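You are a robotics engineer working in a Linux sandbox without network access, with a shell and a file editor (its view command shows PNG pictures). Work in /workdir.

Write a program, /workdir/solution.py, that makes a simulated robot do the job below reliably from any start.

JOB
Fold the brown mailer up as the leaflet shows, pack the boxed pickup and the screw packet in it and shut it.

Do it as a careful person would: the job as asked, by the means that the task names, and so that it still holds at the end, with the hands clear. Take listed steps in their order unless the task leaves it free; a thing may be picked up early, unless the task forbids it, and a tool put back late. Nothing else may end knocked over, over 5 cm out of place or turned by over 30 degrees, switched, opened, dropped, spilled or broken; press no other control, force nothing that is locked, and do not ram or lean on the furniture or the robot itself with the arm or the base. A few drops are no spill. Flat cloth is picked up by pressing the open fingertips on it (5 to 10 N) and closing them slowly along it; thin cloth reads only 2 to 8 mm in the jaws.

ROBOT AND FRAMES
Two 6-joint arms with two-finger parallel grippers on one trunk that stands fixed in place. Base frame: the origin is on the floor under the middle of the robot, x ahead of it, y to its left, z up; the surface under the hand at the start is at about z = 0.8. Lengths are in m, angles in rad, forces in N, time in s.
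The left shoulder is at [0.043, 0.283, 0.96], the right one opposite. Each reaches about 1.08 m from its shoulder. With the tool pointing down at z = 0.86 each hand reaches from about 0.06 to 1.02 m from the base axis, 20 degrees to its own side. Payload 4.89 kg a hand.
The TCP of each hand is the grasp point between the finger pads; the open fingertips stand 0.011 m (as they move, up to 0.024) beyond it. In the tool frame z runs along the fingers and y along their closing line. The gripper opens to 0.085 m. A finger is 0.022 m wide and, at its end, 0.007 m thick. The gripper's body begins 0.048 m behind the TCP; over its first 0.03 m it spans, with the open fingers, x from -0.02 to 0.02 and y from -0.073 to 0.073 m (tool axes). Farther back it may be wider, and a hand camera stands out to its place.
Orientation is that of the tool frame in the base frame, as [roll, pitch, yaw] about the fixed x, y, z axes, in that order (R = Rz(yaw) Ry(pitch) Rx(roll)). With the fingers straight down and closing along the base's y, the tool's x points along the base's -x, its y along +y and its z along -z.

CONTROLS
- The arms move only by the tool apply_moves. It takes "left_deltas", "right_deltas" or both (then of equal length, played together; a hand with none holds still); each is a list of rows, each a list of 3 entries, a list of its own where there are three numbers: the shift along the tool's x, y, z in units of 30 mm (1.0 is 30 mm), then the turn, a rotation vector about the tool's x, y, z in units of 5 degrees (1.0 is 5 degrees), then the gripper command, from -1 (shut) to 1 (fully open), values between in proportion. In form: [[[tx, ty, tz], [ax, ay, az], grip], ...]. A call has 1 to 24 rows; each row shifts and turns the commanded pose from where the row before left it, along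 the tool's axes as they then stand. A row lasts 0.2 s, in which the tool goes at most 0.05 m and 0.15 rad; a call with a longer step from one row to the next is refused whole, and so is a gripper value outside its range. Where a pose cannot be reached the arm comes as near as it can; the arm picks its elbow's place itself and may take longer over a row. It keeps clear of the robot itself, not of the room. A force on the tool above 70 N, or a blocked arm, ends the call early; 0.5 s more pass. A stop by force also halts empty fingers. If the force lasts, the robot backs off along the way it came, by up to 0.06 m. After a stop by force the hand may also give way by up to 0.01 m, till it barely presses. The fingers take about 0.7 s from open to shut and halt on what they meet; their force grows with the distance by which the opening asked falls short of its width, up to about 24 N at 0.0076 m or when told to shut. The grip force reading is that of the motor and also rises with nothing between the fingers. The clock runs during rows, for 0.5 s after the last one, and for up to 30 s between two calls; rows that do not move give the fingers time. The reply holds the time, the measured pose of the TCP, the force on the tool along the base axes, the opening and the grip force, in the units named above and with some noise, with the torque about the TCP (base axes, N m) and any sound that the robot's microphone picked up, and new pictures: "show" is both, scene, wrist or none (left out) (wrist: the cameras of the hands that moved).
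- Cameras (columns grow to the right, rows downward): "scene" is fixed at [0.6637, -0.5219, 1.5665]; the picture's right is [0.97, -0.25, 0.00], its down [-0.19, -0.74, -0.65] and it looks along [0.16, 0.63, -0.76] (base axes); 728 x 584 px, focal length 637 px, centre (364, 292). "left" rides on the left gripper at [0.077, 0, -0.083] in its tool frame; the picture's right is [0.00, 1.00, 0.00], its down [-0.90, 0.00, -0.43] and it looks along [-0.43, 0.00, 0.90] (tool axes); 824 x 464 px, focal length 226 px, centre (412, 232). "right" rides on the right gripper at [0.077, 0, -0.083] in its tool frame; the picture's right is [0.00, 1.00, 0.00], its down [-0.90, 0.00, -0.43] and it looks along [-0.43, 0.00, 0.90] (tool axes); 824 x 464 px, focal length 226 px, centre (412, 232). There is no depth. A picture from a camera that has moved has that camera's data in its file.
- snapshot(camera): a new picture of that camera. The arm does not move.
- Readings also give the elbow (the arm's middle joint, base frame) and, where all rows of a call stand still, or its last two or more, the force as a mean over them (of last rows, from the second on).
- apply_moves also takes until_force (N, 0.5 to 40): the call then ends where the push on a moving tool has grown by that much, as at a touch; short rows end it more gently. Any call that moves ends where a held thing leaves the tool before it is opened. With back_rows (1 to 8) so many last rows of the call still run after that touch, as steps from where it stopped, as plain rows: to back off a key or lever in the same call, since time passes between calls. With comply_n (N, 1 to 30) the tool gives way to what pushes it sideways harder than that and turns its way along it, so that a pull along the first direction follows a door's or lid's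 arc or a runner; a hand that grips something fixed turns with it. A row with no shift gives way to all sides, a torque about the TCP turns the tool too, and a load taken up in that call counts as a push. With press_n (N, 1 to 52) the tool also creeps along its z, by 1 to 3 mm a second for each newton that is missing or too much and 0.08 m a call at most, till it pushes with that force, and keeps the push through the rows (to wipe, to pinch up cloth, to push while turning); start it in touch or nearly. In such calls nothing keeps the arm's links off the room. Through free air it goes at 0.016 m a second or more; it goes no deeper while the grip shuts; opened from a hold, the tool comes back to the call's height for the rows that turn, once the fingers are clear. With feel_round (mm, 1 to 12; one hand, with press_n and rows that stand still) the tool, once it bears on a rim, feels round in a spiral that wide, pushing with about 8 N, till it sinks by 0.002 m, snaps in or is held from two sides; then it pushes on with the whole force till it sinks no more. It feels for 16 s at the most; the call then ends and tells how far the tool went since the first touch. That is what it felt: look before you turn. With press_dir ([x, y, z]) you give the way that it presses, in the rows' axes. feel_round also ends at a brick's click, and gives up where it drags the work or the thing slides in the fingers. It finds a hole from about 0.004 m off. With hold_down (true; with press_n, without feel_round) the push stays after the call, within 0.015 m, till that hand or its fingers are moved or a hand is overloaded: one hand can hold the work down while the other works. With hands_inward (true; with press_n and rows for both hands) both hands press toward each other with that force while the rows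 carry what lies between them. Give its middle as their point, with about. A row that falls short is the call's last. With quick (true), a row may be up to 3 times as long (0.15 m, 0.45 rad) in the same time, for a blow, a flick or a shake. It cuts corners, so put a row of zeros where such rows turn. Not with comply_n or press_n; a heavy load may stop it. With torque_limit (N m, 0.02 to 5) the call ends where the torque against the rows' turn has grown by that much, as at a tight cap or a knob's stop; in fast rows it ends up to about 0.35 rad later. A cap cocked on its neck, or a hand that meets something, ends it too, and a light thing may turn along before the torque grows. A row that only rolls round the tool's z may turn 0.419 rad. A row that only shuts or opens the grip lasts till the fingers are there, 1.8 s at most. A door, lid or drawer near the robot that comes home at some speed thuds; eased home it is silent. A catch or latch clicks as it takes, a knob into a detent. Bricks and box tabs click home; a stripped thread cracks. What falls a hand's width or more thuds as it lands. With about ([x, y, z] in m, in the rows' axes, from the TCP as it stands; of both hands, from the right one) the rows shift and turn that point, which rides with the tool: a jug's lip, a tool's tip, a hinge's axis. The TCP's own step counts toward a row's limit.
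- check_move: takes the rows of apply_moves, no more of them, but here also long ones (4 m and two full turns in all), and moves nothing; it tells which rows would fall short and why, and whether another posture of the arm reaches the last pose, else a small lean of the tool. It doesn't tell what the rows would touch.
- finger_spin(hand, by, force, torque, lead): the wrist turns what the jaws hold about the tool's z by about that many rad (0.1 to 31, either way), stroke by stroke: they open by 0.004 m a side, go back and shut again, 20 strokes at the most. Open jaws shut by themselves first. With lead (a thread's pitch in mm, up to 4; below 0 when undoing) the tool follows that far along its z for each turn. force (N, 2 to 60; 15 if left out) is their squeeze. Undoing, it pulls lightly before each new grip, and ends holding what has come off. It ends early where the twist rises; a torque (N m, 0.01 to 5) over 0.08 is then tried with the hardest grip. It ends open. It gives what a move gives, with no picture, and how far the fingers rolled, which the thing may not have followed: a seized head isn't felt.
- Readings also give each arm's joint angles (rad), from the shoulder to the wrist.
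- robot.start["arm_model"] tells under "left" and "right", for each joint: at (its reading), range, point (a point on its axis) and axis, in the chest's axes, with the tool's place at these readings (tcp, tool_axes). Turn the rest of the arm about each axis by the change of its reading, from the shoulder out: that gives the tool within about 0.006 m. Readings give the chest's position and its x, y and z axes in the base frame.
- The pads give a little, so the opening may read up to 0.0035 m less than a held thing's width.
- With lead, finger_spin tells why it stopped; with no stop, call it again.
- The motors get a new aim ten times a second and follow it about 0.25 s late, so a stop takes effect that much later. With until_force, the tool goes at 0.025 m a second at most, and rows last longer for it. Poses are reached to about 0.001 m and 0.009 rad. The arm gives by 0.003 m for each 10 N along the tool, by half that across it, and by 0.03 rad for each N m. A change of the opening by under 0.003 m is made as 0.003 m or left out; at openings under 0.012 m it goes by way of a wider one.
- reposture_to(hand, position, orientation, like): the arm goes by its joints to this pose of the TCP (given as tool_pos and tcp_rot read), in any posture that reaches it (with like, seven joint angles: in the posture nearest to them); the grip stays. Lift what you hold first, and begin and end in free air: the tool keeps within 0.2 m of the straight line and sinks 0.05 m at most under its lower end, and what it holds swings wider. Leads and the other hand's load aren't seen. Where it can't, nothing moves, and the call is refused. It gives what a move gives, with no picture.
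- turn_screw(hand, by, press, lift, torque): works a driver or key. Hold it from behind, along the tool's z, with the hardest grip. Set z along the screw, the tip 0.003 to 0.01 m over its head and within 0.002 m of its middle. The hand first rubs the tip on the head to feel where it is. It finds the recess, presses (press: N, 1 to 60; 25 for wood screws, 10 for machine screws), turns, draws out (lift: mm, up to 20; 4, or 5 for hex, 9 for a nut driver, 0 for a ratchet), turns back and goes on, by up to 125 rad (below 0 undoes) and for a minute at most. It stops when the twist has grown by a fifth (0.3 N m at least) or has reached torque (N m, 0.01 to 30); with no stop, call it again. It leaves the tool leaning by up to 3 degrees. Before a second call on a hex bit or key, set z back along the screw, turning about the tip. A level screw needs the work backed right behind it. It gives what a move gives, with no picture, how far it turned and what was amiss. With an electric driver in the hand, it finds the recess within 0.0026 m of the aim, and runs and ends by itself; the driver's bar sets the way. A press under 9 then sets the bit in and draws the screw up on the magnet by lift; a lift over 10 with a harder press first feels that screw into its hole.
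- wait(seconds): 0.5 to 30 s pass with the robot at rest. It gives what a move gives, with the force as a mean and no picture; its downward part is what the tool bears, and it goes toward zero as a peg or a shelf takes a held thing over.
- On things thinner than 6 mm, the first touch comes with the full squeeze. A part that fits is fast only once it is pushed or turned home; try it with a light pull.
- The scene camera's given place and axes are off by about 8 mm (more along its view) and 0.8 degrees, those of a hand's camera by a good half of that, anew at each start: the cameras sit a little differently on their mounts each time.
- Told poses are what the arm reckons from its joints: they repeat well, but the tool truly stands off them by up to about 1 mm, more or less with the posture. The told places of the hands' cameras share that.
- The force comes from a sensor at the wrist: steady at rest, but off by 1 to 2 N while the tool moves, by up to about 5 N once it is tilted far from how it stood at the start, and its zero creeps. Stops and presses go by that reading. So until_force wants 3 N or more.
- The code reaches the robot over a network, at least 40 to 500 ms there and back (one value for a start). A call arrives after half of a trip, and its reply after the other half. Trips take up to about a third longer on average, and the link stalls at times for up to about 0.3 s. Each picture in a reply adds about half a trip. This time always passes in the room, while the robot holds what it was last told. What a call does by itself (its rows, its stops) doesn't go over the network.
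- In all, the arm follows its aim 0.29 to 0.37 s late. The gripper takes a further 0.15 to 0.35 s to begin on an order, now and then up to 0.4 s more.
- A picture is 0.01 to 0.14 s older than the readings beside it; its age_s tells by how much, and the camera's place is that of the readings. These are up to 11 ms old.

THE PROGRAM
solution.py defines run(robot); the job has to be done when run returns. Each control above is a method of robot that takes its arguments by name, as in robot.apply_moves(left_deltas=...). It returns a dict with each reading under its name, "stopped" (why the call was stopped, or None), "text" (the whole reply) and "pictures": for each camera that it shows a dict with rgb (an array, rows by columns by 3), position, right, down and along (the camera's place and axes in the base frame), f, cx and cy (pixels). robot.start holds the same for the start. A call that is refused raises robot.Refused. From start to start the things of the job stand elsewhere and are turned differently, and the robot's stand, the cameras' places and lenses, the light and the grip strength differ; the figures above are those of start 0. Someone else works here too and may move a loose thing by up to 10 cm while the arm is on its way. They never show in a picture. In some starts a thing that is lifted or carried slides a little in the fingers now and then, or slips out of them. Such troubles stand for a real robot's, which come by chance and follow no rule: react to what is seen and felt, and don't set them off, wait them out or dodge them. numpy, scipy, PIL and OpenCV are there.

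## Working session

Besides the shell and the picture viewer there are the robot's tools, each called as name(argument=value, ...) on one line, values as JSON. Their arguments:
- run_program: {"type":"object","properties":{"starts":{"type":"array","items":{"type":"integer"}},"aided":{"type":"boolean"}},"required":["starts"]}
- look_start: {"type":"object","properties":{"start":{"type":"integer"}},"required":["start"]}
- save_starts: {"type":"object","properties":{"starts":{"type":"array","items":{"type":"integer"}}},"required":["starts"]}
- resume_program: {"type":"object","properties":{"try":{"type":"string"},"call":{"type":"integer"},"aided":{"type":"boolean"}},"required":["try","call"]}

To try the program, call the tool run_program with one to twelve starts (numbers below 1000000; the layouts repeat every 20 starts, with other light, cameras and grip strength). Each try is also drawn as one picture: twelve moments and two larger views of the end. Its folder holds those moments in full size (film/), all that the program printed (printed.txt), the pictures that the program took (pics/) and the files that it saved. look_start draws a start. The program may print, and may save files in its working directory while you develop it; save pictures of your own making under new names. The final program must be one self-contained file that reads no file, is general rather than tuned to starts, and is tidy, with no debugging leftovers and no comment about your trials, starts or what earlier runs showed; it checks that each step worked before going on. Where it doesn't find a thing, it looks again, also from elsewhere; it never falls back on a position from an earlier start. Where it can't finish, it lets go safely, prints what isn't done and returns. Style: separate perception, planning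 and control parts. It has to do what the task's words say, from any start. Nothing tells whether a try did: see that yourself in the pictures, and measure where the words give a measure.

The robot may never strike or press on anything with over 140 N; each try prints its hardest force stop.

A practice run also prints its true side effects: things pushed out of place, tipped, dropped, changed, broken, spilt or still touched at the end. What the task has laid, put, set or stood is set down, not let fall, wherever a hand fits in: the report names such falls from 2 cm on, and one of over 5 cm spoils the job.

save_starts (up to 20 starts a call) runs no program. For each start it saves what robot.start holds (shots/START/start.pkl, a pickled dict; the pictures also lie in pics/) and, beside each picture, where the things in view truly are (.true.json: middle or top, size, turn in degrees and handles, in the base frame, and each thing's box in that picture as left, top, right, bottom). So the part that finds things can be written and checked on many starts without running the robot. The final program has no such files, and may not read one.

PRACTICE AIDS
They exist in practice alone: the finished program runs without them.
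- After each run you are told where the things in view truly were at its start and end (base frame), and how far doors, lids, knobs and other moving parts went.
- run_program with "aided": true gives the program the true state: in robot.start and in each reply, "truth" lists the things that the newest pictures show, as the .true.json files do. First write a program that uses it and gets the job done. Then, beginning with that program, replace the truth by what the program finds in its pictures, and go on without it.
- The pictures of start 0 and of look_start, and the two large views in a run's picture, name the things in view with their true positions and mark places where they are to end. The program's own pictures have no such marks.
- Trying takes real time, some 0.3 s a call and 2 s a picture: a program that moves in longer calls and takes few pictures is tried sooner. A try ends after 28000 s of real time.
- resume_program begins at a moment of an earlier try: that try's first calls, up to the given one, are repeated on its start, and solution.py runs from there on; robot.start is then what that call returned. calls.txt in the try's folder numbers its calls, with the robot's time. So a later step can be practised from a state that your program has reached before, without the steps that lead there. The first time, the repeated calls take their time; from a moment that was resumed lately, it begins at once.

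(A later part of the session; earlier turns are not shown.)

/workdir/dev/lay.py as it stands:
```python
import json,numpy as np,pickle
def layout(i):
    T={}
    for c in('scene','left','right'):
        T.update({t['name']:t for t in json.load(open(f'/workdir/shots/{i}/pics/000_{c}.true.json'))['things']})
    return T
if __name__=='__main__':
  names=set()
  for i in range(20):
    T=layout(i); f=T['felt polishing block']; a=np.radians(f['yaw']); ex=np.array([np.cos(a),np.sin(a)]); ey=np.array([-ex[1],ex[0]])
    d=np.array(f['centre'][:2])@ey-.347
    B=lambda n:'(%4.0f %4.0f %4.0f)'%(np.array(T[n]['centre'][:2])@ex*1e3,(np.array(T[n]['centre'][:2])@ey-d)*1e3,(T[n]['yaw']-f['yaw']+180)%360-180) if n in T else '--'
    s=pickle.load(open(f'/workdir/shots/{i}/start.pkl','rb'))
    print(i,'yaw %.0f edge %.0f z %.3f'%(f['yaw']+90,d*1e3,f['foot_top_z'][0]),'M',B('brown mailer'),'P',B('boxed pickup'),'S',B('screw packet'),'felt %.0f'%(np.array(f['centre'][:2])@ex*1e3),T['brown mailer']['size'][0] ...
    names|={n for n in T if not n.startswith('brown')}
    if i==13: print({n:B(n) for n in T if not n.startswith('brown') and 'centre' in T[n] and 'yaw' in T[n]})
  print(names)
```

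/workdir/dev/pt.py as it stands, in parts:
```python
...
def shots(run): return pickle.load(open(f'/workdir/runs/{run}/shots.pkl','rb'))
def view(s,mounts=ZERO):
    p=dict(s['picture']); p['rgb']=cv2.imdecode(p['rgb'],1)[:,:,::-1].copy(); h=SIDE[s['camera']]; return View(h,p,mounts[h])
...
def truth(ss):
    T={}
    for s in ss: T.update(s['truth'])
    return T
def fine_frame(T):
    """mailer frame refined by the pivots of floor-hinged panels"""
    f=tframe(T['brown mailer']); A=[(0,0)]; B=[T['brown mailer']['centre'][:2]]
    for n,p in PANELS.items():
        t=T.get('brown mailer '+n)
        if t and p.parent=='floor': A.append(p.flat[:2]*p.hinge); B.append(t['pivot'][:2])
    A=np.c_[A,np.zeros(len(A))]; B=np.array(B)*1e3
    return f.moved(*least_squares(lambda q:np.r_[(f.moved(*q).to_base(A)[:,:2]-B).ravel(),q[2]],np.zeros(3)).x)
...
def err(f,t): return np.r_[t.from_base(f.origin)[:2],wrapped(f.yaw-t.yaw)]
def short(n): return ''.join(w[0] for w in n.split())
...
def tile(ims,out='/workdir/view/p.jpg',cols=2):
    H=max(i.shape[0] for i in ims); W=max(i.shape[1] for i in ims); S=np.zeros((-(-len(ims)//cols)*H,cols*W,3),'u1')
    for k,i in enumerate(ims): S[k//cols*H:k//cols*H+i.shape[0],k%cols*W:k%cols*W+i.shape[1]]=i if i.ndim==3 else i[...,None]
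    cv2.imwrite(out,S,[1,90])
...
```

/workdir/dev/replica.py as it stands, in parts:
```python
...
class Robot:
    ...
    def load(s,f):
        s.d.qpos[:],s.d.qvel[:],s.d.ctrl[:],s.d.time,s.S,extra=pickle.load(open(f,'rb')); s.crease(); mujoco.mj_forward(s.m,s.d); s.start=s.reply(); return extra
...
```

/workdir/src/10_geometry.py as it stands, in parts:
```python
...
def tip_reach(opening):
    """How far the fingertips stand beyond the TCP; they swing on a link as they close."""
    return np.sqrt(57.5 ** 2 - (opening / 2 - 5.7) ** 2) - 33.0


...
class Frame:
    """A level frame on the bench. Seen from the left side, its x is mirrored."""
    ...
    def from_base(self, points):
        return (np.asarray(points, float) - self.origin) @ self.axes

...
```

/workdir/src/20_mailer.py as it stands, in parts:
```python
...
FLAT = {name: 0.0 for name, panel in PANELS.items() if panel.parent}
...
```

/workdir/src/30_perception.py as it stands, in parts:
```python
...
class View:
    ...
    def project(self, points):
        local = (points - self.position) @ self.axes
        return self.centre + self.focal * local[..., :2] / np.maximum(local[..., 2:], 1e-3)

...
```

run_program(starts=[7,9,15,17], aided=true)

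```text
start 7: the program ran to its end; ended at 1170 s after 499 calls; force stops 0; side effects: none; picture: runs/046_start7/film.png
truly, at the start (base frame, m): brown mailer middle [0.593, 0.077, 0.801], turned 65.0 degrees; boxed pickup middle [0.795, 0.16, 0.809], turned -70.0 degrees; brown mailer inside top [0.59, 0.079, 0.803], turned 65.0 degrees; screw packet middle [0.792, -0.219, 0.808], turned -60.0 degrees; brown mailer right inner wall middle [0.671, 0.243, 0.801], turned to -0.0 degrees (shut 90.0, open 0.0); brown mailer right wall top middle [0.657, 0.214, 0.801], turned to -0.0 degrees (shut 90.0, open 0.0); brown mailer right outer wall middle [0.643, 0.184, 0.801], turned to -0.0 degrees (shut 90.0, open 0.0); brown mailer right back ear middle [0.57, 0.204, 0.801], turned to 0.0 degrees (shut 90.0, open 0.0); brown mailer right front ear middle [0.705, 0.14, 0.801], turned to -0.0 degrees (shut 90.0, open 0.0); brown mailer right lid wing middle [0.499, 0.23, 0.801], turned to 0.0 degrees (shut 90.0, open 0.0); bench tuner switch middle [0.893, 0.249, 0.845], turned to -0.0 degrees (shut 0.0, open 50.0); brown mailer back wall middle [0.524, 0.109, 0.801], turned to -0.0 degrees (shut 90.0, open 0.0); brown mailer front wall middle [0.662, 0.045, 0.801], turned to -0.0 degrees (shut 90.0, open 0.0); brown mailer lid middle [0.457, 0.141, 0.801], turned to -0.0 degrees (shut 90.0, open 0.0); battery tester test button middle [0.914, 0.397, 0.842], slid to -0.0 (shut 0.0, open 0.004); brown mailer left inner wall middle [0.515, -0.088, 0.801], turned to -0.0 degrees (shut 90.0, open 0.0)
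truly, at the end (base frame, m): brown mailer right wall top middle [0.499, -0.089, 0.861], turned to 86.5 degrees (shut 90.0, open 0.0); brown mailer left wall top middle [0.496, 0.081, 0.86], turned to 94.7 degrees (shut 90.0, open 0.0); brown mailer right lid wing middle [0.499, -0.082, 0.841], turned to 88.8 degrees (shut 90.0, open 0.0); brown mailer right outer wall middle [0.499, -0.093, 0.831], turned to 89.5 degrees (shut 90.0, open 0.0); brown mailer left lid wing middle [0.496, 0.073, 0.841], turned to 88.8 degrees (shut 90.0, open 0.0); brown mailer right inner wall middle [0.499, -0.085, 0.832], turned to 92.8 degrees (shut 90.0, open 0.0); brown mailer left outer wall middle [0.496, 0.084, 0.831], turned to 89.6 degrees (shut 90.0, open 0.0); brown mailer lid middle [0.498, -0.004, 0.863], turned to 86.2 degrees (shut 90.0, open 0.0); brown mailer back wall middle [0.543, -0.003, 0.831], turned to 91.3 degrees (shut 90.0, open 0.0); brown mailer tuck flap middle [0.454, -0.005, 0.838], turned to 93.3 degrees (shut 90.0, open 0.0); brown mailer front wall middle [0.451, -0.005, 0.831], turned to 89.3 degrees (shut 90.0, open 0.0); felt polishing block middle [0.625, -0.467, 0.818], turned -90.0 degrees; cloths drawer middle [0.471, -0.218, 0.671], slid to 0.0 (shut 0.0, open 0.336); open wax tin middle [0.785, -0.466, 0.81], turned -90.0 degrees; mailer leaflet middle [0.947, -0.119, 0.943], turned -81.0 degrees
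truly, parts that move: brown mailer right inner wall turns from 90 (shut) to 0 (open) degrees: -0 at the start, -0 to 108.6 on the way, 92.8 at the end; brown mailer right wall top turns from 90 (shut) to 0 (open) degrees: -0 at the start, -0 to 92.2 on the way, 86.5 at the end; brown mailer right outer wall turns from 90 (shut) to 0 (open) degrees: -0 at the start, -0 to 90.4 on the way, 89.5 at the end; brown mailer right back ear turns from 90 (shut) to 0 (open) degrees: 0 at the start, -21.3 to 156.1 on the way, 89.4 at the end; brown mailer right front ear turns from 90 (shut) to 0 (open) degrees: -0 at the start, -25.3 to 163 on the way, 89.4 at the end; brown mailer right lid wing turns from 90 (shut) to 0 (open) degrees: 0 at the start, 0 to 165.7 on the way, 88.8 at the end; bench tuner switch turns from 0 (shut) to 50 (open) degrees: -0 at the start, -0 to -0 on the way, -0 at the end; brown mailer back wall turns from 90 (shut) to 0 (open) degrees: -0 at the start, -0 to 145.5 on the way, 91.3 at the end
edge 283 yaw 0.4 z 802.5 #22; hook #36 d(8 -5 2); hook #50 d(20 -6 17); hook #63 d(20 5 30); hook #77 d(16 10 16); hook #91 d(4 10 3); hook #104; hook #119 fw=44; front #137 fw=88 rfe=-12 lfe=-13; carry1 #151; back1 #178 bw=41; back2 #198 bw=87 rbe=-9 lbe=-9; carry2 #212; earsR #235 fw=77 bw=76 rfe=89 rbe=84; earsL #258 lfe=89 lbe=79/83; liftR #279 fw=87 row=43; sideR #311 bw=89 row=89 rwt=98/87 riw=92 #296 lost #298 click; liftL #332 low=43; sideL #364 low=88 lwt=98/87 liw=92 #349 lost #350 click; bend #381 l=-31; pack1 #405; pack2 #429; wingR #447 d(1 -3 0) rlw=85; tuck #465 d(0 -4 -0) tf=75; wingL #486 llw=82; shut #499 d(1 -8 2) l=87 tf=87 rlw=89 llw=89;

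start 9: the program ran to its end; ended at 1355 s after 517 calls; force stops 0; side effects: none; picture: runs/046_start9/film.png
truly, at the start (base frame, m): brown mailer middle [0.816, 0.153, 0.801], turned 137.0 degrees; boxed pickup middle [0.93, 0.35, 0.809], turned -107.0 degrees; brown mailer inside top [0.813, 0.15, 0.803], turned 137.0 degrees; screw packet middle [0.912, -0.091, 0.808], turned -66.0 degrees; brown mailer right inner wall middle [0.683, 0.279, 0.801], turned to -0.0 degrees (shut 90.0, open 0.0); brown mailer right wall top middle [0.706, 0.257, 0.801], turned to -0.0 degrees (shut 90.0, open 0.0); brown mailer right outer wall middle [0.73, 0.234, 0.801], turned to -0.0 degrees (shut 90.0, open 0.0); brown mailer right front ear middle [0.791, 0.279, 0.801], turned to -0.0 degrees (shut 90.0, open 0.0); brown mailer right back ear middle [0.688, 0.171, 0.801], turned to 0.0 degrees (shut 90.0, open 0.0); brown mailer right lid wing middle [0.641, 0.112, 0.801], turned to 0.0 degrees (shut 90.0, open 0.0); brown mailer front wall middle [0.868, 0.208, 0.801], turned to -0.0 degrees (shut 90.0, open 0.0); brown mailer back wall middle [0.763, 0.098, 0.801], turned to -0.0 degrees (shut 90.0, open 0.0); brown mailer lid middle [0.712, 0.044, 0.801], turned to -0.0 degrees (shut 90.0, open 0.0); bench tuner switch middle [1.015, 0.395, 0.845], turned to -0.0 degrees (shut 0.0, open 50.0); strings drawer middle [0.584, 0.483, 0.671], slid to 0.0 (shut 0.0, open 0.336); brown mailer left front ear middle [0.943, 0.135, 0.801], turned to -0.0 degrees (shut 90.0, open 0.0)
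truly, at the end (base frame, m): brown mailer middle [0.491, -0.004, 0.801], turned -93.0 degrees; brown mailer left wall top middle [0.495, 0.081, 0.86], turned to 94.1 degrees (shut 90.0, open 0.0); brown mailer right wall top middle [0.486, -0.089, 0.861], turned to 86.1 degrees (shut 90.0, open 0.0); brown mailer left lid wing middle [0.492, 0.073, 0.853], turned to 88.6 degrees (shut 90.0, open 0.0); brown mailer right lid wing middle [0.484, -0.082, 0.853], turned to 88.6 degrees (shut 90.0, open 0.0); brown mailer left outer wall middle [0.495, 0.084, 0.831], turned to 89.5 degrees (shut 90.0, open 0.0); brown mailer right outer wall middle [0.486, -0.093, 0.831], turned to 89.5 degrees (shut 90.0, open 0.0); brown mailer lid middle [0.493, -0.004, 0.873], turned to 72.9 degrees (shut 90.0, open 0.0); brown mailer tuck flap middle [0.449, -0.002, 0.86], turned to 102.7 degrees (shut 90.0, open 0.0); brown mailer back wall middle [0.537, -0.007, 0.831], turned to 90.4 degrees (shut 90.0, open 0.0); brown mailer front wall middle [0.444, -0.002, 0.831], turned to 90.0 degrees (shut 90.0, open 0.0); felt polishing block middle [0.789, -0.336, 0.818], turned -86.0 degrees; cloths drawer middle [0.621, -0.096, 0.671], slid to 0.0 (shut 0.0, open 0.336)
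truly, parts that move: brown mailer right inner wall turns from 90 (shut) to 0 (open) degrees: -0 at the start, -0 to 108.8 on the way, 93.2 at the end; brown mailer right wall top turns from 90 (shut) to 0 (open) degrees: -0 at the start, -0 to 93.5 on the way, 86.1 at the end; brown mailer right outer wall turns from 90 (shut) to 0 (open) degrees: -0 at the start, -0 to 90.4 on the way, 89.5 at the end; brown mailer right front ear turns from 90 (shut) to 0 (open) degrees: -0 at the start, -20.4 to 164.6 on the way, 89.4 at the end; brown mailer right back ear turns from 90 (shut) to 0 (open) degrees: 0 at the start, -19.5 to 155.8 on the way, 89.4 at the end; brown mailer right lid wing turns from 90 (shut) to 0 (open) degrees: 0 at the start, 0 to 162.4 on the way, 88.6 at the end; brown mailer front wall turns from 90 (shut) to 0 (open) degrees: -0 at the start, -0 to 143.6 on the way, 90 at the end; brown mailer back wall turns from 90 (shut) to 0 (open) degrees: -0 at the start, -0 to 144.8 on the way, 90.4 at the end
edge 426 yaw 3.6 z 802.0 #22; hook #36 d(-6 -8 -2); hook #50 d(-27 0 -23); hook #64 d(-22 8 -28); hook #78 d(-8 2 -13); hook #92 d(-2 9 -2); hook #106; hook #121 fw=44; front #139 fw=86 rfe=-10 lfe=-11; back1 #166 bw=42; back2 #186 bw=87 rbe=-7 lbe=-8; carry2 #200; earsR #223 fw=76 bw=76 rfe=91 rbe=80; earsL #246 lfe=91 lbe=82; liftR #267 fw=87 row=44; sideR #303 bw=89 row=90 rwt=95/86 riw=94 #284 lost #290 click; liftL #324 low=44; sideL #356 low=88 lwt=96/88 liw=95 #342 lost #343 click; bend #373 l=-31; pack1 #404 d(-1 3 -1); pack2 #428; wingR #446 d(2 -3 -0) rlw=85; tuck #464 tf=72; wingL #485 llw=83; shut #499 d(1 -10 -0) l=74 tf=99 rlw=89 llw=88 #492 lost; While trying to shut the lid: the lid is caught part way
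shut #505; While trying to shut the lid: the lid is caught part way
shut #511; While trying to shut the lid: the lid is caught part way
shut #517; FAILED shut Trouble('4 attempts to shut the lid failed') [('carry_out', 1381)] []

start 15: the program ran to its end; ended at 984 s after 413 calls; force stops 0; side effects: none; picture: runs/046_start15/film.png
truly, at the start (base frame, m): brown mailer middle [0.61, 0.149, 0.801], turned 104.0 degrees; boxed pickup middle [0.697, 0.432, 0.809], turned -85.0 degrees; brown mailer inside top [0.606, 0.148, 0.803], turned 104.0 degrees; screw packet middle [0.788, 0.024, 0.808], turned -70.0 degrees; brown mailer left back ear middle [0.563, 0.029, 0.801], turned to 0.0 degrees (shut 90.0, open 0.0); brown mailer left inner wall middle [0.654, -0.029, 0.801], turned to -0.0 degrees (shut 90.0, open 0.0); brown mailer left lid wing middle [0.488, 0.017, 0.801], turned to 0.0 degrees (shut 90.0, open 0.0); brown mailer left wall top middle [0.647, 0.002, 0.801], turned to -0.0 degrees (shut 90.0, open 0.0); brown mailer left outer wall middle [0.639, 0.034, 0.801], turned to -0.0 degrees (shut 90.0, open 0.0); brown mailer back wall middle [0.536, 0.13, 0.801], turned to -0.0 degrees (shut 90.0, open 0.0); brown mailer left front ear middle [0.708, 0.065, 0.801], turned to -0.0 degrees (shut 90.0, open 0.0); brown mailer lid middle [0.464, 0.112, 0.801], turned to -0.0 degrees (shut 90.0, open 0.0); bench tuner switch middle [0.827, 0.477, 0.845], turned to -0.0 degrees (shut 0.0, open 50.0); brown mailer tuck flap middle [0.396, 0.095, 0.801], turned to -0.0 degrees (shut 90.0, open 0.0); brown mailer right inner wall middle [0.566, 0.326, 0.801], turned to -0.0 degrees (shut 90.0, open 0.0); brown mailer right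 wall top middle [0.574, 0.295, 0.801], turned to -0.0 degrees (shut 90.0, open 0.0)
truly, at the end (base frame, m): brown mailer middle [0.512, -0.001, 0.801], turned -90.0 degrees; boxed pickup middle [0.706, 0.339, 0.809], turned 0.0 degrees; brown mailer inside top [0.516, -0.001, 0.803], turned -90.0 degrees; screw packet middle [0.788, 0.024, 0.808], turned -70.0 degrees; brown mailer right lid wing middle [0.583, -0.1, 0.899], turned to 0.1 degrees (shut 90.0, open 0.0); brown mailer right wall top middle [0.512, -0.087, 0.861], turned to 86.0 degrees (shut 90.0, open 0.0); brown mailer tuck flap middle [0.62, -0.001, 0.959], turned to -1.5 degrees (shut 90.0, open 0.0); brown mailer right outer wall middle [0.512, -0.09, 0.831], turned to 89.5 degrees (shut 90.0, open 0.0); brown mailer lid middle [0.583, -0.001, 0.899], turned to -30.0 degrees (shut 90.0, open 0.0); bench tuner switch middle [0.827, 0.477, 0.845], turned to -0.0 degrees (shut 0.0, open 50.0); felt polishing block middle [0.702, -0.278, 0.818], turned -79.0 degrees; brown mailer back wall middle [0.559, -0.001, 0.831], turned to 89.1 degrees (shut 90.0, open 0.0); brown mailer left lid wing middle [0.583, 0.097, 0.899], turned to 0.1 degrees (shut 90.0, open 0.0); brown mailer front wall middle [0.466, -0.001, 0.831], turned to 89.9 degrees (shut 90.0, open 0.0); brown mailer left wall top middle [0.512, 0.084, 0.861], turned to 88.8 degrees (shut 90.0, open 0.0); brown mailer left inner wall middle [0.512, 0.08, 0.832], turned to 90.5 degrees (shut 90.0, open 0.0)
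truly, parts that move: brown mailer left back ear turns from 90 (shut) to 0 (open) degrees: 0 at the start, -21.4 to 160.3 on the way, 89.4 at the end; brown mailer left inner wall turns from 90 (shut) to 0 (open) degrees: -0 at the start, -0 to 100 on the way, 90.5 at the end; brown mailer left lid wing turns from 90 (shut) to 0 (open) degrees: 0 at the start, 0 to 0.1 on the way, 0.1 at the end; brown mailer left wall top turns from 90 (shut) to 0 (open) degrees: -0 at the start, -0.3 to 99 on the way, 88.8 at the end; brown mailer left outer wall turns from 90 (shut) to 0 (open) degrees: -0 at the start, -0.5 to 90.4 on the way, 89.5 at the end; brown mailer back wall turns from 90 (shut) to 0 (open) degrees: -0 at the start, -0 to 145.5 on the way, 89.1 at the end; brown mailer left front ear turns from 90 (shut) to 0 (open) degrees: -0 at the start, -27.9 to 164.4 on the way, 89.4 at the end; brown mailer lid turns from 90 (shut) to 0 (open) degrees: -0 at the start, -61.4 to 11.5 on the way, -30 at the end
edge 294 yaw 11.2 z 801.5 #22; hook #35 d(1 -8 -2); hook #49 d(-23 -13 -17); hook #63 d(-30 5 -28); hook #76 d(-24 18 -22); hook #90 d(-5 4 -4); hook #103 d(1 8 0); hook #116; hook #131 fw=43; front #149 fw=88 rfe=-15 lfe=-14; carry1 #163; back1 #190 bw=42; back2 #210 bw=87 rbe=-9 lbe=-10; carry2 #224; earsR #247 fw=78 bw=76 rfe=89 rbe=78; earsL #270 lfe=87 lbe=80; liftR #291 fw=88 row=43; sideR #327 bw=90 row=89 rwt=97/86 riw=93 #309 lost #314 click; liftL #348 low=44; sideL #380 low=88 lwt=97/89 liw=94 #365 lost #366 click; bend #397 l=-31; While trying to pack the boxed pickup: left hand out of reach, approached as far as the arm can: row 15 (row 15: joint 6 at its end (1 is at the shoulder); short by 0.003 m and 0.035 rad)
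FAILED pack1 Trouble('left hand out of reach, approached as far as the arm can: row 6 (row 6: joint 6 at its end (1 is at the shoulder); short by 0.012 m and 0.14 rad)') [('carry_out', 1379), ('look', 1427), ('perceive', 1424), ('look', 1004), ('views_from', 975), ('travel', 968), ('move_both', 878)] ['#408 left hand out of reach, approached as far as the arm can: row 15 (row 15: joint 6 at its end (1 is a', '#413 left hand out of reach, approached as far as the arm can: row 6 (row 6: joint 6 at its end (1 is at ']

start 17: the program ran to its end; ended at 1193 s after 505 calls; force stops 0; side effects: none; picture: runs/046_start17/film.png
truly, at the start (base frame, m): brown mailer middle [0.758, -0.201, 0.801], turned 13.0 degrees; boxed pickup middle [0.919, 0.031, 0.809], turned -121.0 degrees; brown mailer inside top [0.757, -0.197, 0.803], turned 13.0 degrees; screw packet middle [0.815, -0.421, 0.808], turned -91.0 degrees; felt polishing block middle [0.64, -0.642, 0.818], turned -99.0 degrees; brown mailer tuck flap middle [0.71, 0.015, 0.801], turned to -0.0 degrees (shut 90.0, open 0.0); brown mailer left front ear middle [0.672, -0.297, 0.801], turned to -0.0 degrees (shut 90.0, open 0.0); brown mailer left inner wall middle [0.58, -0.241, 0.801], turned to -0.0 degrees (shut 90.0, open 0.0); brown mailer left lid wing middle [0.63, -0.076, 0.801], turned to 0.0 degrees (shut 90.0, open 0.0); brown mailer left wall top middle [0.611, -0.234, 0.801], turned to -0.0 degrees (shut 90.0, open 0.0); brown mailer lid middle [0.725, -0.054, 0.801], turned to -0.0 degrees (shut 90.0, open 0.0); brown mailer left outer wall middle [0.643, -0.227, 0.801], turned to -0.0 degrees (shut 90.0, open 0.0); brown mailer front wall middle [0.775, -0.275, 0.801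], turned to -0.0 degrees (shut 90.0, open 0.0); open wax tin middle [0.798, -0.669, 0.81], turned -99.0 degrees; brown mailer right lid wing middle [0.821, -0.033, 0.801], turned to 0.0 degrees (shut 90.0, open 0.0); brown mailer left back ear middle [0.64, -0.151, 0.801], turned to 0.0 degrees (shut 90.0, open 0.0)
truly, at the end (base frame, m): brown mailer left wall top middle [0.487, 0.084, 0.86], turned to 93.6 degrees (shut 90.0, open 0.0); brown mailer right wall top middle [0.479, -0.087, 0.861], turned to 80.3 degrees (shut 90.0, open 0.0); brown mailer left lid wing middle [0.487, 0.076, 0.84], turned to 88.9 degrees (shut 90.0, open 0.0); brown mailer left outer wall middle [0.488, 0.087, 0.831], turned to 89.5 degrees (shut 90.0, open 0.0); brown mailer right lid wing middle [0.48, -0.079, 0.84], turned to 88.9 degrees (shut 90.0, open 0.0); brown mailer left inner wall middle [0.487, 0.08, 0.831], turned to 85.7 degrees (shut 90.0, open 0.0); brown mailer right outer wall middle [0.479, -0.09, 0.831], turned to 89.6 degrees (shut 90.0, open 0.0); brown mailer right inner wall middle [0.479, -0.083, 0.833], turned to 98.9 degrees (shut 90.0, open 0.0); brown mailer lid middle [0.484, -0.001, 0.861], turned to 87.8 degrees (shut 90.0, open 0.0); brown mailer back wall middle [0.529, -0.004, 0.831], turned to 91.1 degrees (shut 90.0, open 0.0); brown mailer tuck flap middle [0.439, 0.001, 0.836], turned to 91.8 degrees (shut 90.0, open 0.0); brown mailer front wall middle [0.436, 0.001, 0.831], turned to 89.3 degrees (shut 90.0, open 0.0); strings drawer middle [0.626, 0.201, 0.671], slid to 0.0 (shut 0.0, open 0.336); cloths drawer middle [0.532, -0.371, 0.671], slid to 0.0 (shut 0.0, open 0.336); nine-volt battery middle [0.795, 0.501, 0.812], turned -99.0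 degrees
truly, parts that move: brown mailer tuck flap turns from 90 (shut) to 0 (open) degrees: -0 at the start, -4.5 to 128.5 on the way, 91.8 at the end; brown mailer left front ear turns from 90 (shut) to 0 (open) degrees: -0 at the start, -27.9 to 166.5 on the way, 89.4 at the end; brown mailer left inner wall turns from 90 (shut) to 0 (open) degrees: -0 at the start, -0 to 109.2 on the way, 85.7 at the end; brown mailer left lid wing turns from 90 (shut) to 0 (open) degrees: 0 at the start, -0.7 to 157.9 on the way, 88.9 at the end; brown mailer left wall top turns from 90 (shut) to 0 (open) degrees: -0 at the start, -0.4 to 98.9 on the way, 93.6 at the end; brown mailer lid turns from 90 (shut) to 0 (open) degrees: -0 at the start, -59.5 to 87.8 on the way, 87.8 at the end; brown mailer left outer wall turns from 90 (shut) to 0 (open) degrees: -0 at the start, -0.4 to 90.4 on the way, 89.5 at the end; brown mailer front wall turns from 90 (shut) to 0 (open) degrees: -0 at the start, -0 to 146.8 on the way, 89.3 at the end
edge 396 yaw -9.6 z 800.7 #22; hook #37 d(9 -10 1); hook #51 d(31 13 27); hook #64 d(16 15 18); hook #77 d(1 10 3); hook #90; hook #105 fw=44; front #123 fw=88 rfe=-14 lfe=-14; carry1 #137; back1 #164 bw=41; back2 #184 bw=87 rbe=-8 lbe=-8; carry2 #198; earsR #221 fw=77 bw=75 rfe=89/84 rbe=82; earsL #244 lfe=87 lbe=82; liftR #265 fw=89 row=44; sideR #302 d(0 -4 -0) bw=89 row=90 rwt=94/80 riw=96 #289 click; liftL #323 rwt=94/80 low=44; sideL #358 rwt=94/80 low=88 lwt=92/81 liw=98 #345 click; bend #375 l=-29 rwt=94/80; pack1 #411 rwt=94/80; pack2 #435 rwt=94/80; wingR #453 d(1 -4 -0) rwt=94/80 rlw=87; tuck #471 d(0 -4 -1) tf=75 rwt=94/80; wingL #492 rwt=94/80 llw=82; shut #505 d(0 -6 0) l=89 tf=87 rwt=94/80 liw=98/86 llw=90 #496 lost;
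```

```bash
cd /workdir && cat > dev/lg.py <<'E'
"""lg.py run tag [from] : tips in mailer frame, forces"""
exec(open('dev/pt.py').read())
run,tag=sys.argv[1:3]; St=pickle.load(open(f'runs/{run}/states.pkl','rb')); L=[l for l in pickle.load(open(f'runs/{run}/log.pkl','rb')) if l[1]==tag]
f=Frame(*[s for s in shots(run) if s['tag']==tag][0]['before'][:2])
for n,t,o in L:
    out=[]
    for h in sys.argv[3:] or('left','right'):
        R=Rotation.from_euler('xyz',o[h+'_tcp_rot']).as_matrix(); w=o[h+'_width']*1e3
        out+=[h[0],f.from_base(np.array(o[h+'_tool_pos'])*1e3+R[:,2]*tip_reach(max(w,0))).round().astype(int),'w%.1f'%w,'F',(f.axes.T@o[h+'_force']).round().astype(int)]
    print(n,*out,(o['stopped'] or '')[:22])
E
for i in 7 9 17; do python3 dev/lg.py 046_start$i shut right; done; cat > /tmp/b.py <<'E'
exec(open('dev/pt.py').read())
ims=[]
for i in(9,7):
    S=shots('046_start%d'%i)
    for s in [s for s in S if s['tag']=='after wingL'][:2]+[s for s in S if s['tag']=='after shut'][:2]:
        v=view(s); u=v.project(np.array(s['guess'][0])+(10,0,70)); ims.append(cv2.resize(cv2.getRectSubPix(v.rgb[:,:,::-1].copy(),(220,200),u.tolist()),None,fx=1.8,fy=1.8,interpolation=2))
tile(ims,cols=4)
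E
python3 /tmp/b.py
```

```text
487 r [  1  90 196] w61.6 F [ 0  1 -1] 
489 r [  2  48 130] w37.1 F [0 1 2] 
490 r [  2 -17  95] w33.8 F [ 0 -2  6] 
491 r [  2 -24  84] w38.2 F [ 0 -3  7] 
492 r [  2 -38  48] w60.5 F [-1  0  4] 
493 r [  2 -37  86] w60.1 F [-2 -1  1] 
486 r [  2  91 196] w61.9 F [-3 -5 -2] 
488 r [  2  49 130] w37.2 F [-2 -2  1] 
489 r [  2 -16  93] w34.8 F [2 1 4] 
490 r [  2 -23  82] w37.2 F [0 2 4] 
491 r [  3 -38  54] w68.4 F [ 1 -1 15] 
492 r [  2 -37  76] w60.5 F [ 0  1 -1] stopped in row 6 (righ
493 r [  1 -37  86] w60.0 F [ 1  1 -1] 
493 r [ -2  89 196] w62.4 F [ 1 -1  1] 
495 r [ -1  46 131] w37.6 F [ 1 -1  3] 
496 r [ -1 -10 110] w36.4 F [-1  2  2] stopped in row 20 (rig
497 r [  2 -24  82] w46.8 F [-2  0  3] 
498 r [  2 -37  47] w61.2 F [-1  1  4] 
499 r [  2 -38  86] w60.4 F [-2  1  0] 
```

View /workdir/view/p.jpg

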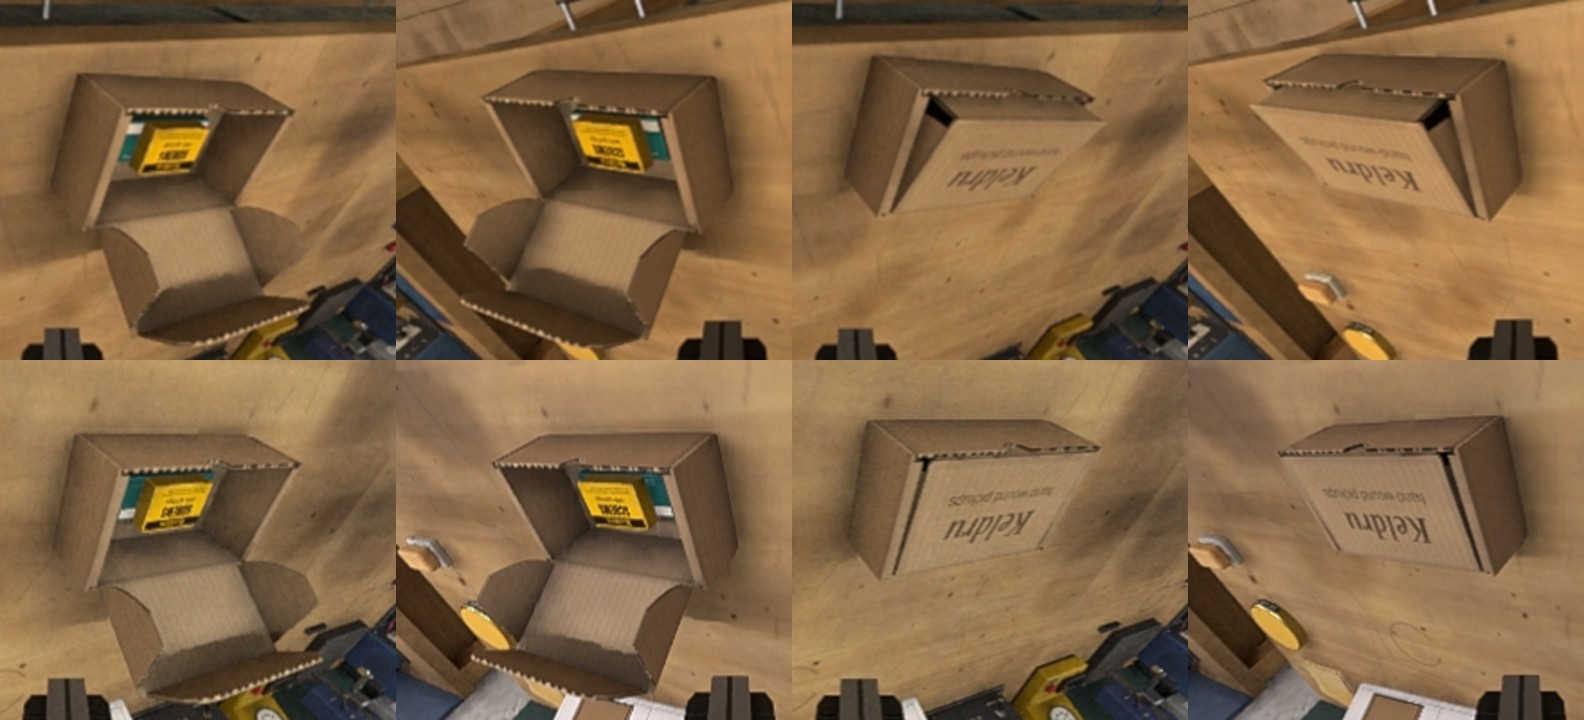

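```bash
cd /workdir && cat > dev/cmp.py <<'E'
"""cmp.py runs tags hinges : perceived/true"""
exec(open('dev/pt.py').read())
for run in sorted(glob.glob('runs/'+sys.argv[1]+'*')):
    run=run[5:]; S=shots(run); St=pickle.load(open(f'runs/{run}/states.pkl','rb')); o=[]
    for tag in sys.argv[2].split(','):
        T=truth([s for s in S if s['tag']=='after '+tag][-4:]); m=St.get(tag,{}).get('mailer')
        o+=['|',tag]+['%s %s/%s'%(short(n),'%.0f'%m[2][n] if m else '?','%.1f'%T['brown mailer '+n]['now'] if 'brown mailer '+n in T else '?') for n in FLAT if short(n) in sys.argv[3].split(',')]
        if m and 'brown mailer' in T: o.append(err(Frame(*m[:2]),fine_frame(T)))
    print(run[9:],*o)
E
python3 dev/cmp.py 046 wingL,shut l,tf,rlw,llw,bw;  python3 dev/lg.py 046_start9 wingR;  python3 dev/lg.py 046_start9 wingL
```

```text
15 | wingL bw ?/? l ?/? tf ?/? rlw ?/? llw ?/? | shut bw ?/? l ?/? tf ?/? rlw ?/? llw ?/?
17 | wingL bw 91/? l -30/-28.5 tf 75/73.2 rlw 87/87.1 llw 82/81.7 [ 0.9 -0.2 -0.3] | shut bw 92/? l 89/87.8 tf 87/? rlw 89/88.9 llw 90/88.9 [ 0.7 -0.6  0. ]
7 | wingL bw 91/? l -30/? tf 74/71.5 rlw 85/85.7 llw 82/82.5 [ 0.1 -0.7 -0. ] | shut bw 92/? l 87/? tf 87/? rlw 89/88.8 llw 89/88.8 [ 0.1 -0.9  0.5]
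9 | wingL bw 90/? l -30/? tf 73/70.6 rlw 85/85.6 llw 83/83.5 [ 0.2 -0.5 -0.1] | shut bw ?/? l ?/72.9 tf ?/? rlw ?/88.6 llw ?/88.6
429 l [-139   84  125] w59.5 F [ 0  2 -1] r [194  57 196] w0.0 F [-1 -1 -1] 
431 l [-61  68  98] w59.5 F [-1  2  1] r [194  57 196] w0.0 F [-1 -1 -1] 
432 l [-56  66  96] w2.9 F [0 2 0] r [194  57 196] w0.0 F [-1 -1 -1] 
433 l [-56  66  96] w2.9 F [0 2 1] r [136 100  95] w0.0 F [-2 -3 -3] 
434 l [-56  66  96] w2.9 F [0 3 1] r [108  95  86] w0.0 F [-2 -3 -3] 
435 l [-56  66  96] w3.1 F [-2  2  0] r [ 88  36 120] w0.0 F [ 0 -2 -3] 
436 l [-56  67  96] w2.9 F [-1  2  0] r [ 43  53 110] w0.0 F [ 0 -2 -1] 
437 l [-56  66  96] w2.9 F [0 2 1] r [107  44 115] w0.0 F [-2 -3 -3] 
438 l [-56  66  96] w2.9 F [0 2 0] r [154  53 131] w0.0 F [-2 -3 -3] 
439 l [-56  66  96] w24.7 F [0 2 0] r [154  53 131] w0.0 F [-2 -3 -3] 
440 l [-140   84  125] w24.7 F [1 2 0] r [154  53 131] w0.0 F [-2 -3 -3] 
465 l [-198   45  196] w0.0 F [0 0 0] r [ 11  35 201] w50.4 F [ 1  1 -1] 
466 l [-198   45  196] w0.0 F [ 0 -1  0] r [  1  54 180] w50.4 F [ 2  1 -1] 
468 l [-198   45  196] w0.0 F [0 0 0] r [-15  82 147] w50.4 F [1 2 0] 
469 l [-198   45  196] w0.0 F [1 0 0] r [-16  84 145] w2.9 F [1 1 0] 
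470 l [-198   45  196] w0.0 F [0 0 0] r [-16  84 145] w2.9 F [1 2 2] 
471 l [-138  101   95] w0.0 F [0 1 0] r [-16  84 144] w2.9 F [1 3 2] 
472 l [-110   95   86] w0.0 F [0 1 0] r [-16  84 144] w2.9 F [1 3 2] 
473 l [-90  35 120] w0.0 F [-1  1 -1] r [-16  84 144] w2.9 F [3 1 0] 
474 l [-44  53 110] w0.0 F [-1  0  0] r [-16  84 144] w2.9 F [2 2 0] 
475 l [-109   44  115] w0.0 F [0 2 1] r [-16  84 144] w2.9 F [2 2 1] 
476 l [-156   54  132] w0.0 F [1 1 0] r [-16  84 144] w2.9 F [2 2 1] 
477 l [-155   54  131] w0.0 F [1 1 0] r [-16  84 145] w2.9 F [1 1 0] 
478 l [-155   54  132] w0.0 F [1 1 0] r [-16  84 146] w24.7 F [1 1 0] 
479 l [-155   54  131] w0.0 F [0 1 0] r [  3  49 184] w24.7 F [ 1  2 -1] 
```

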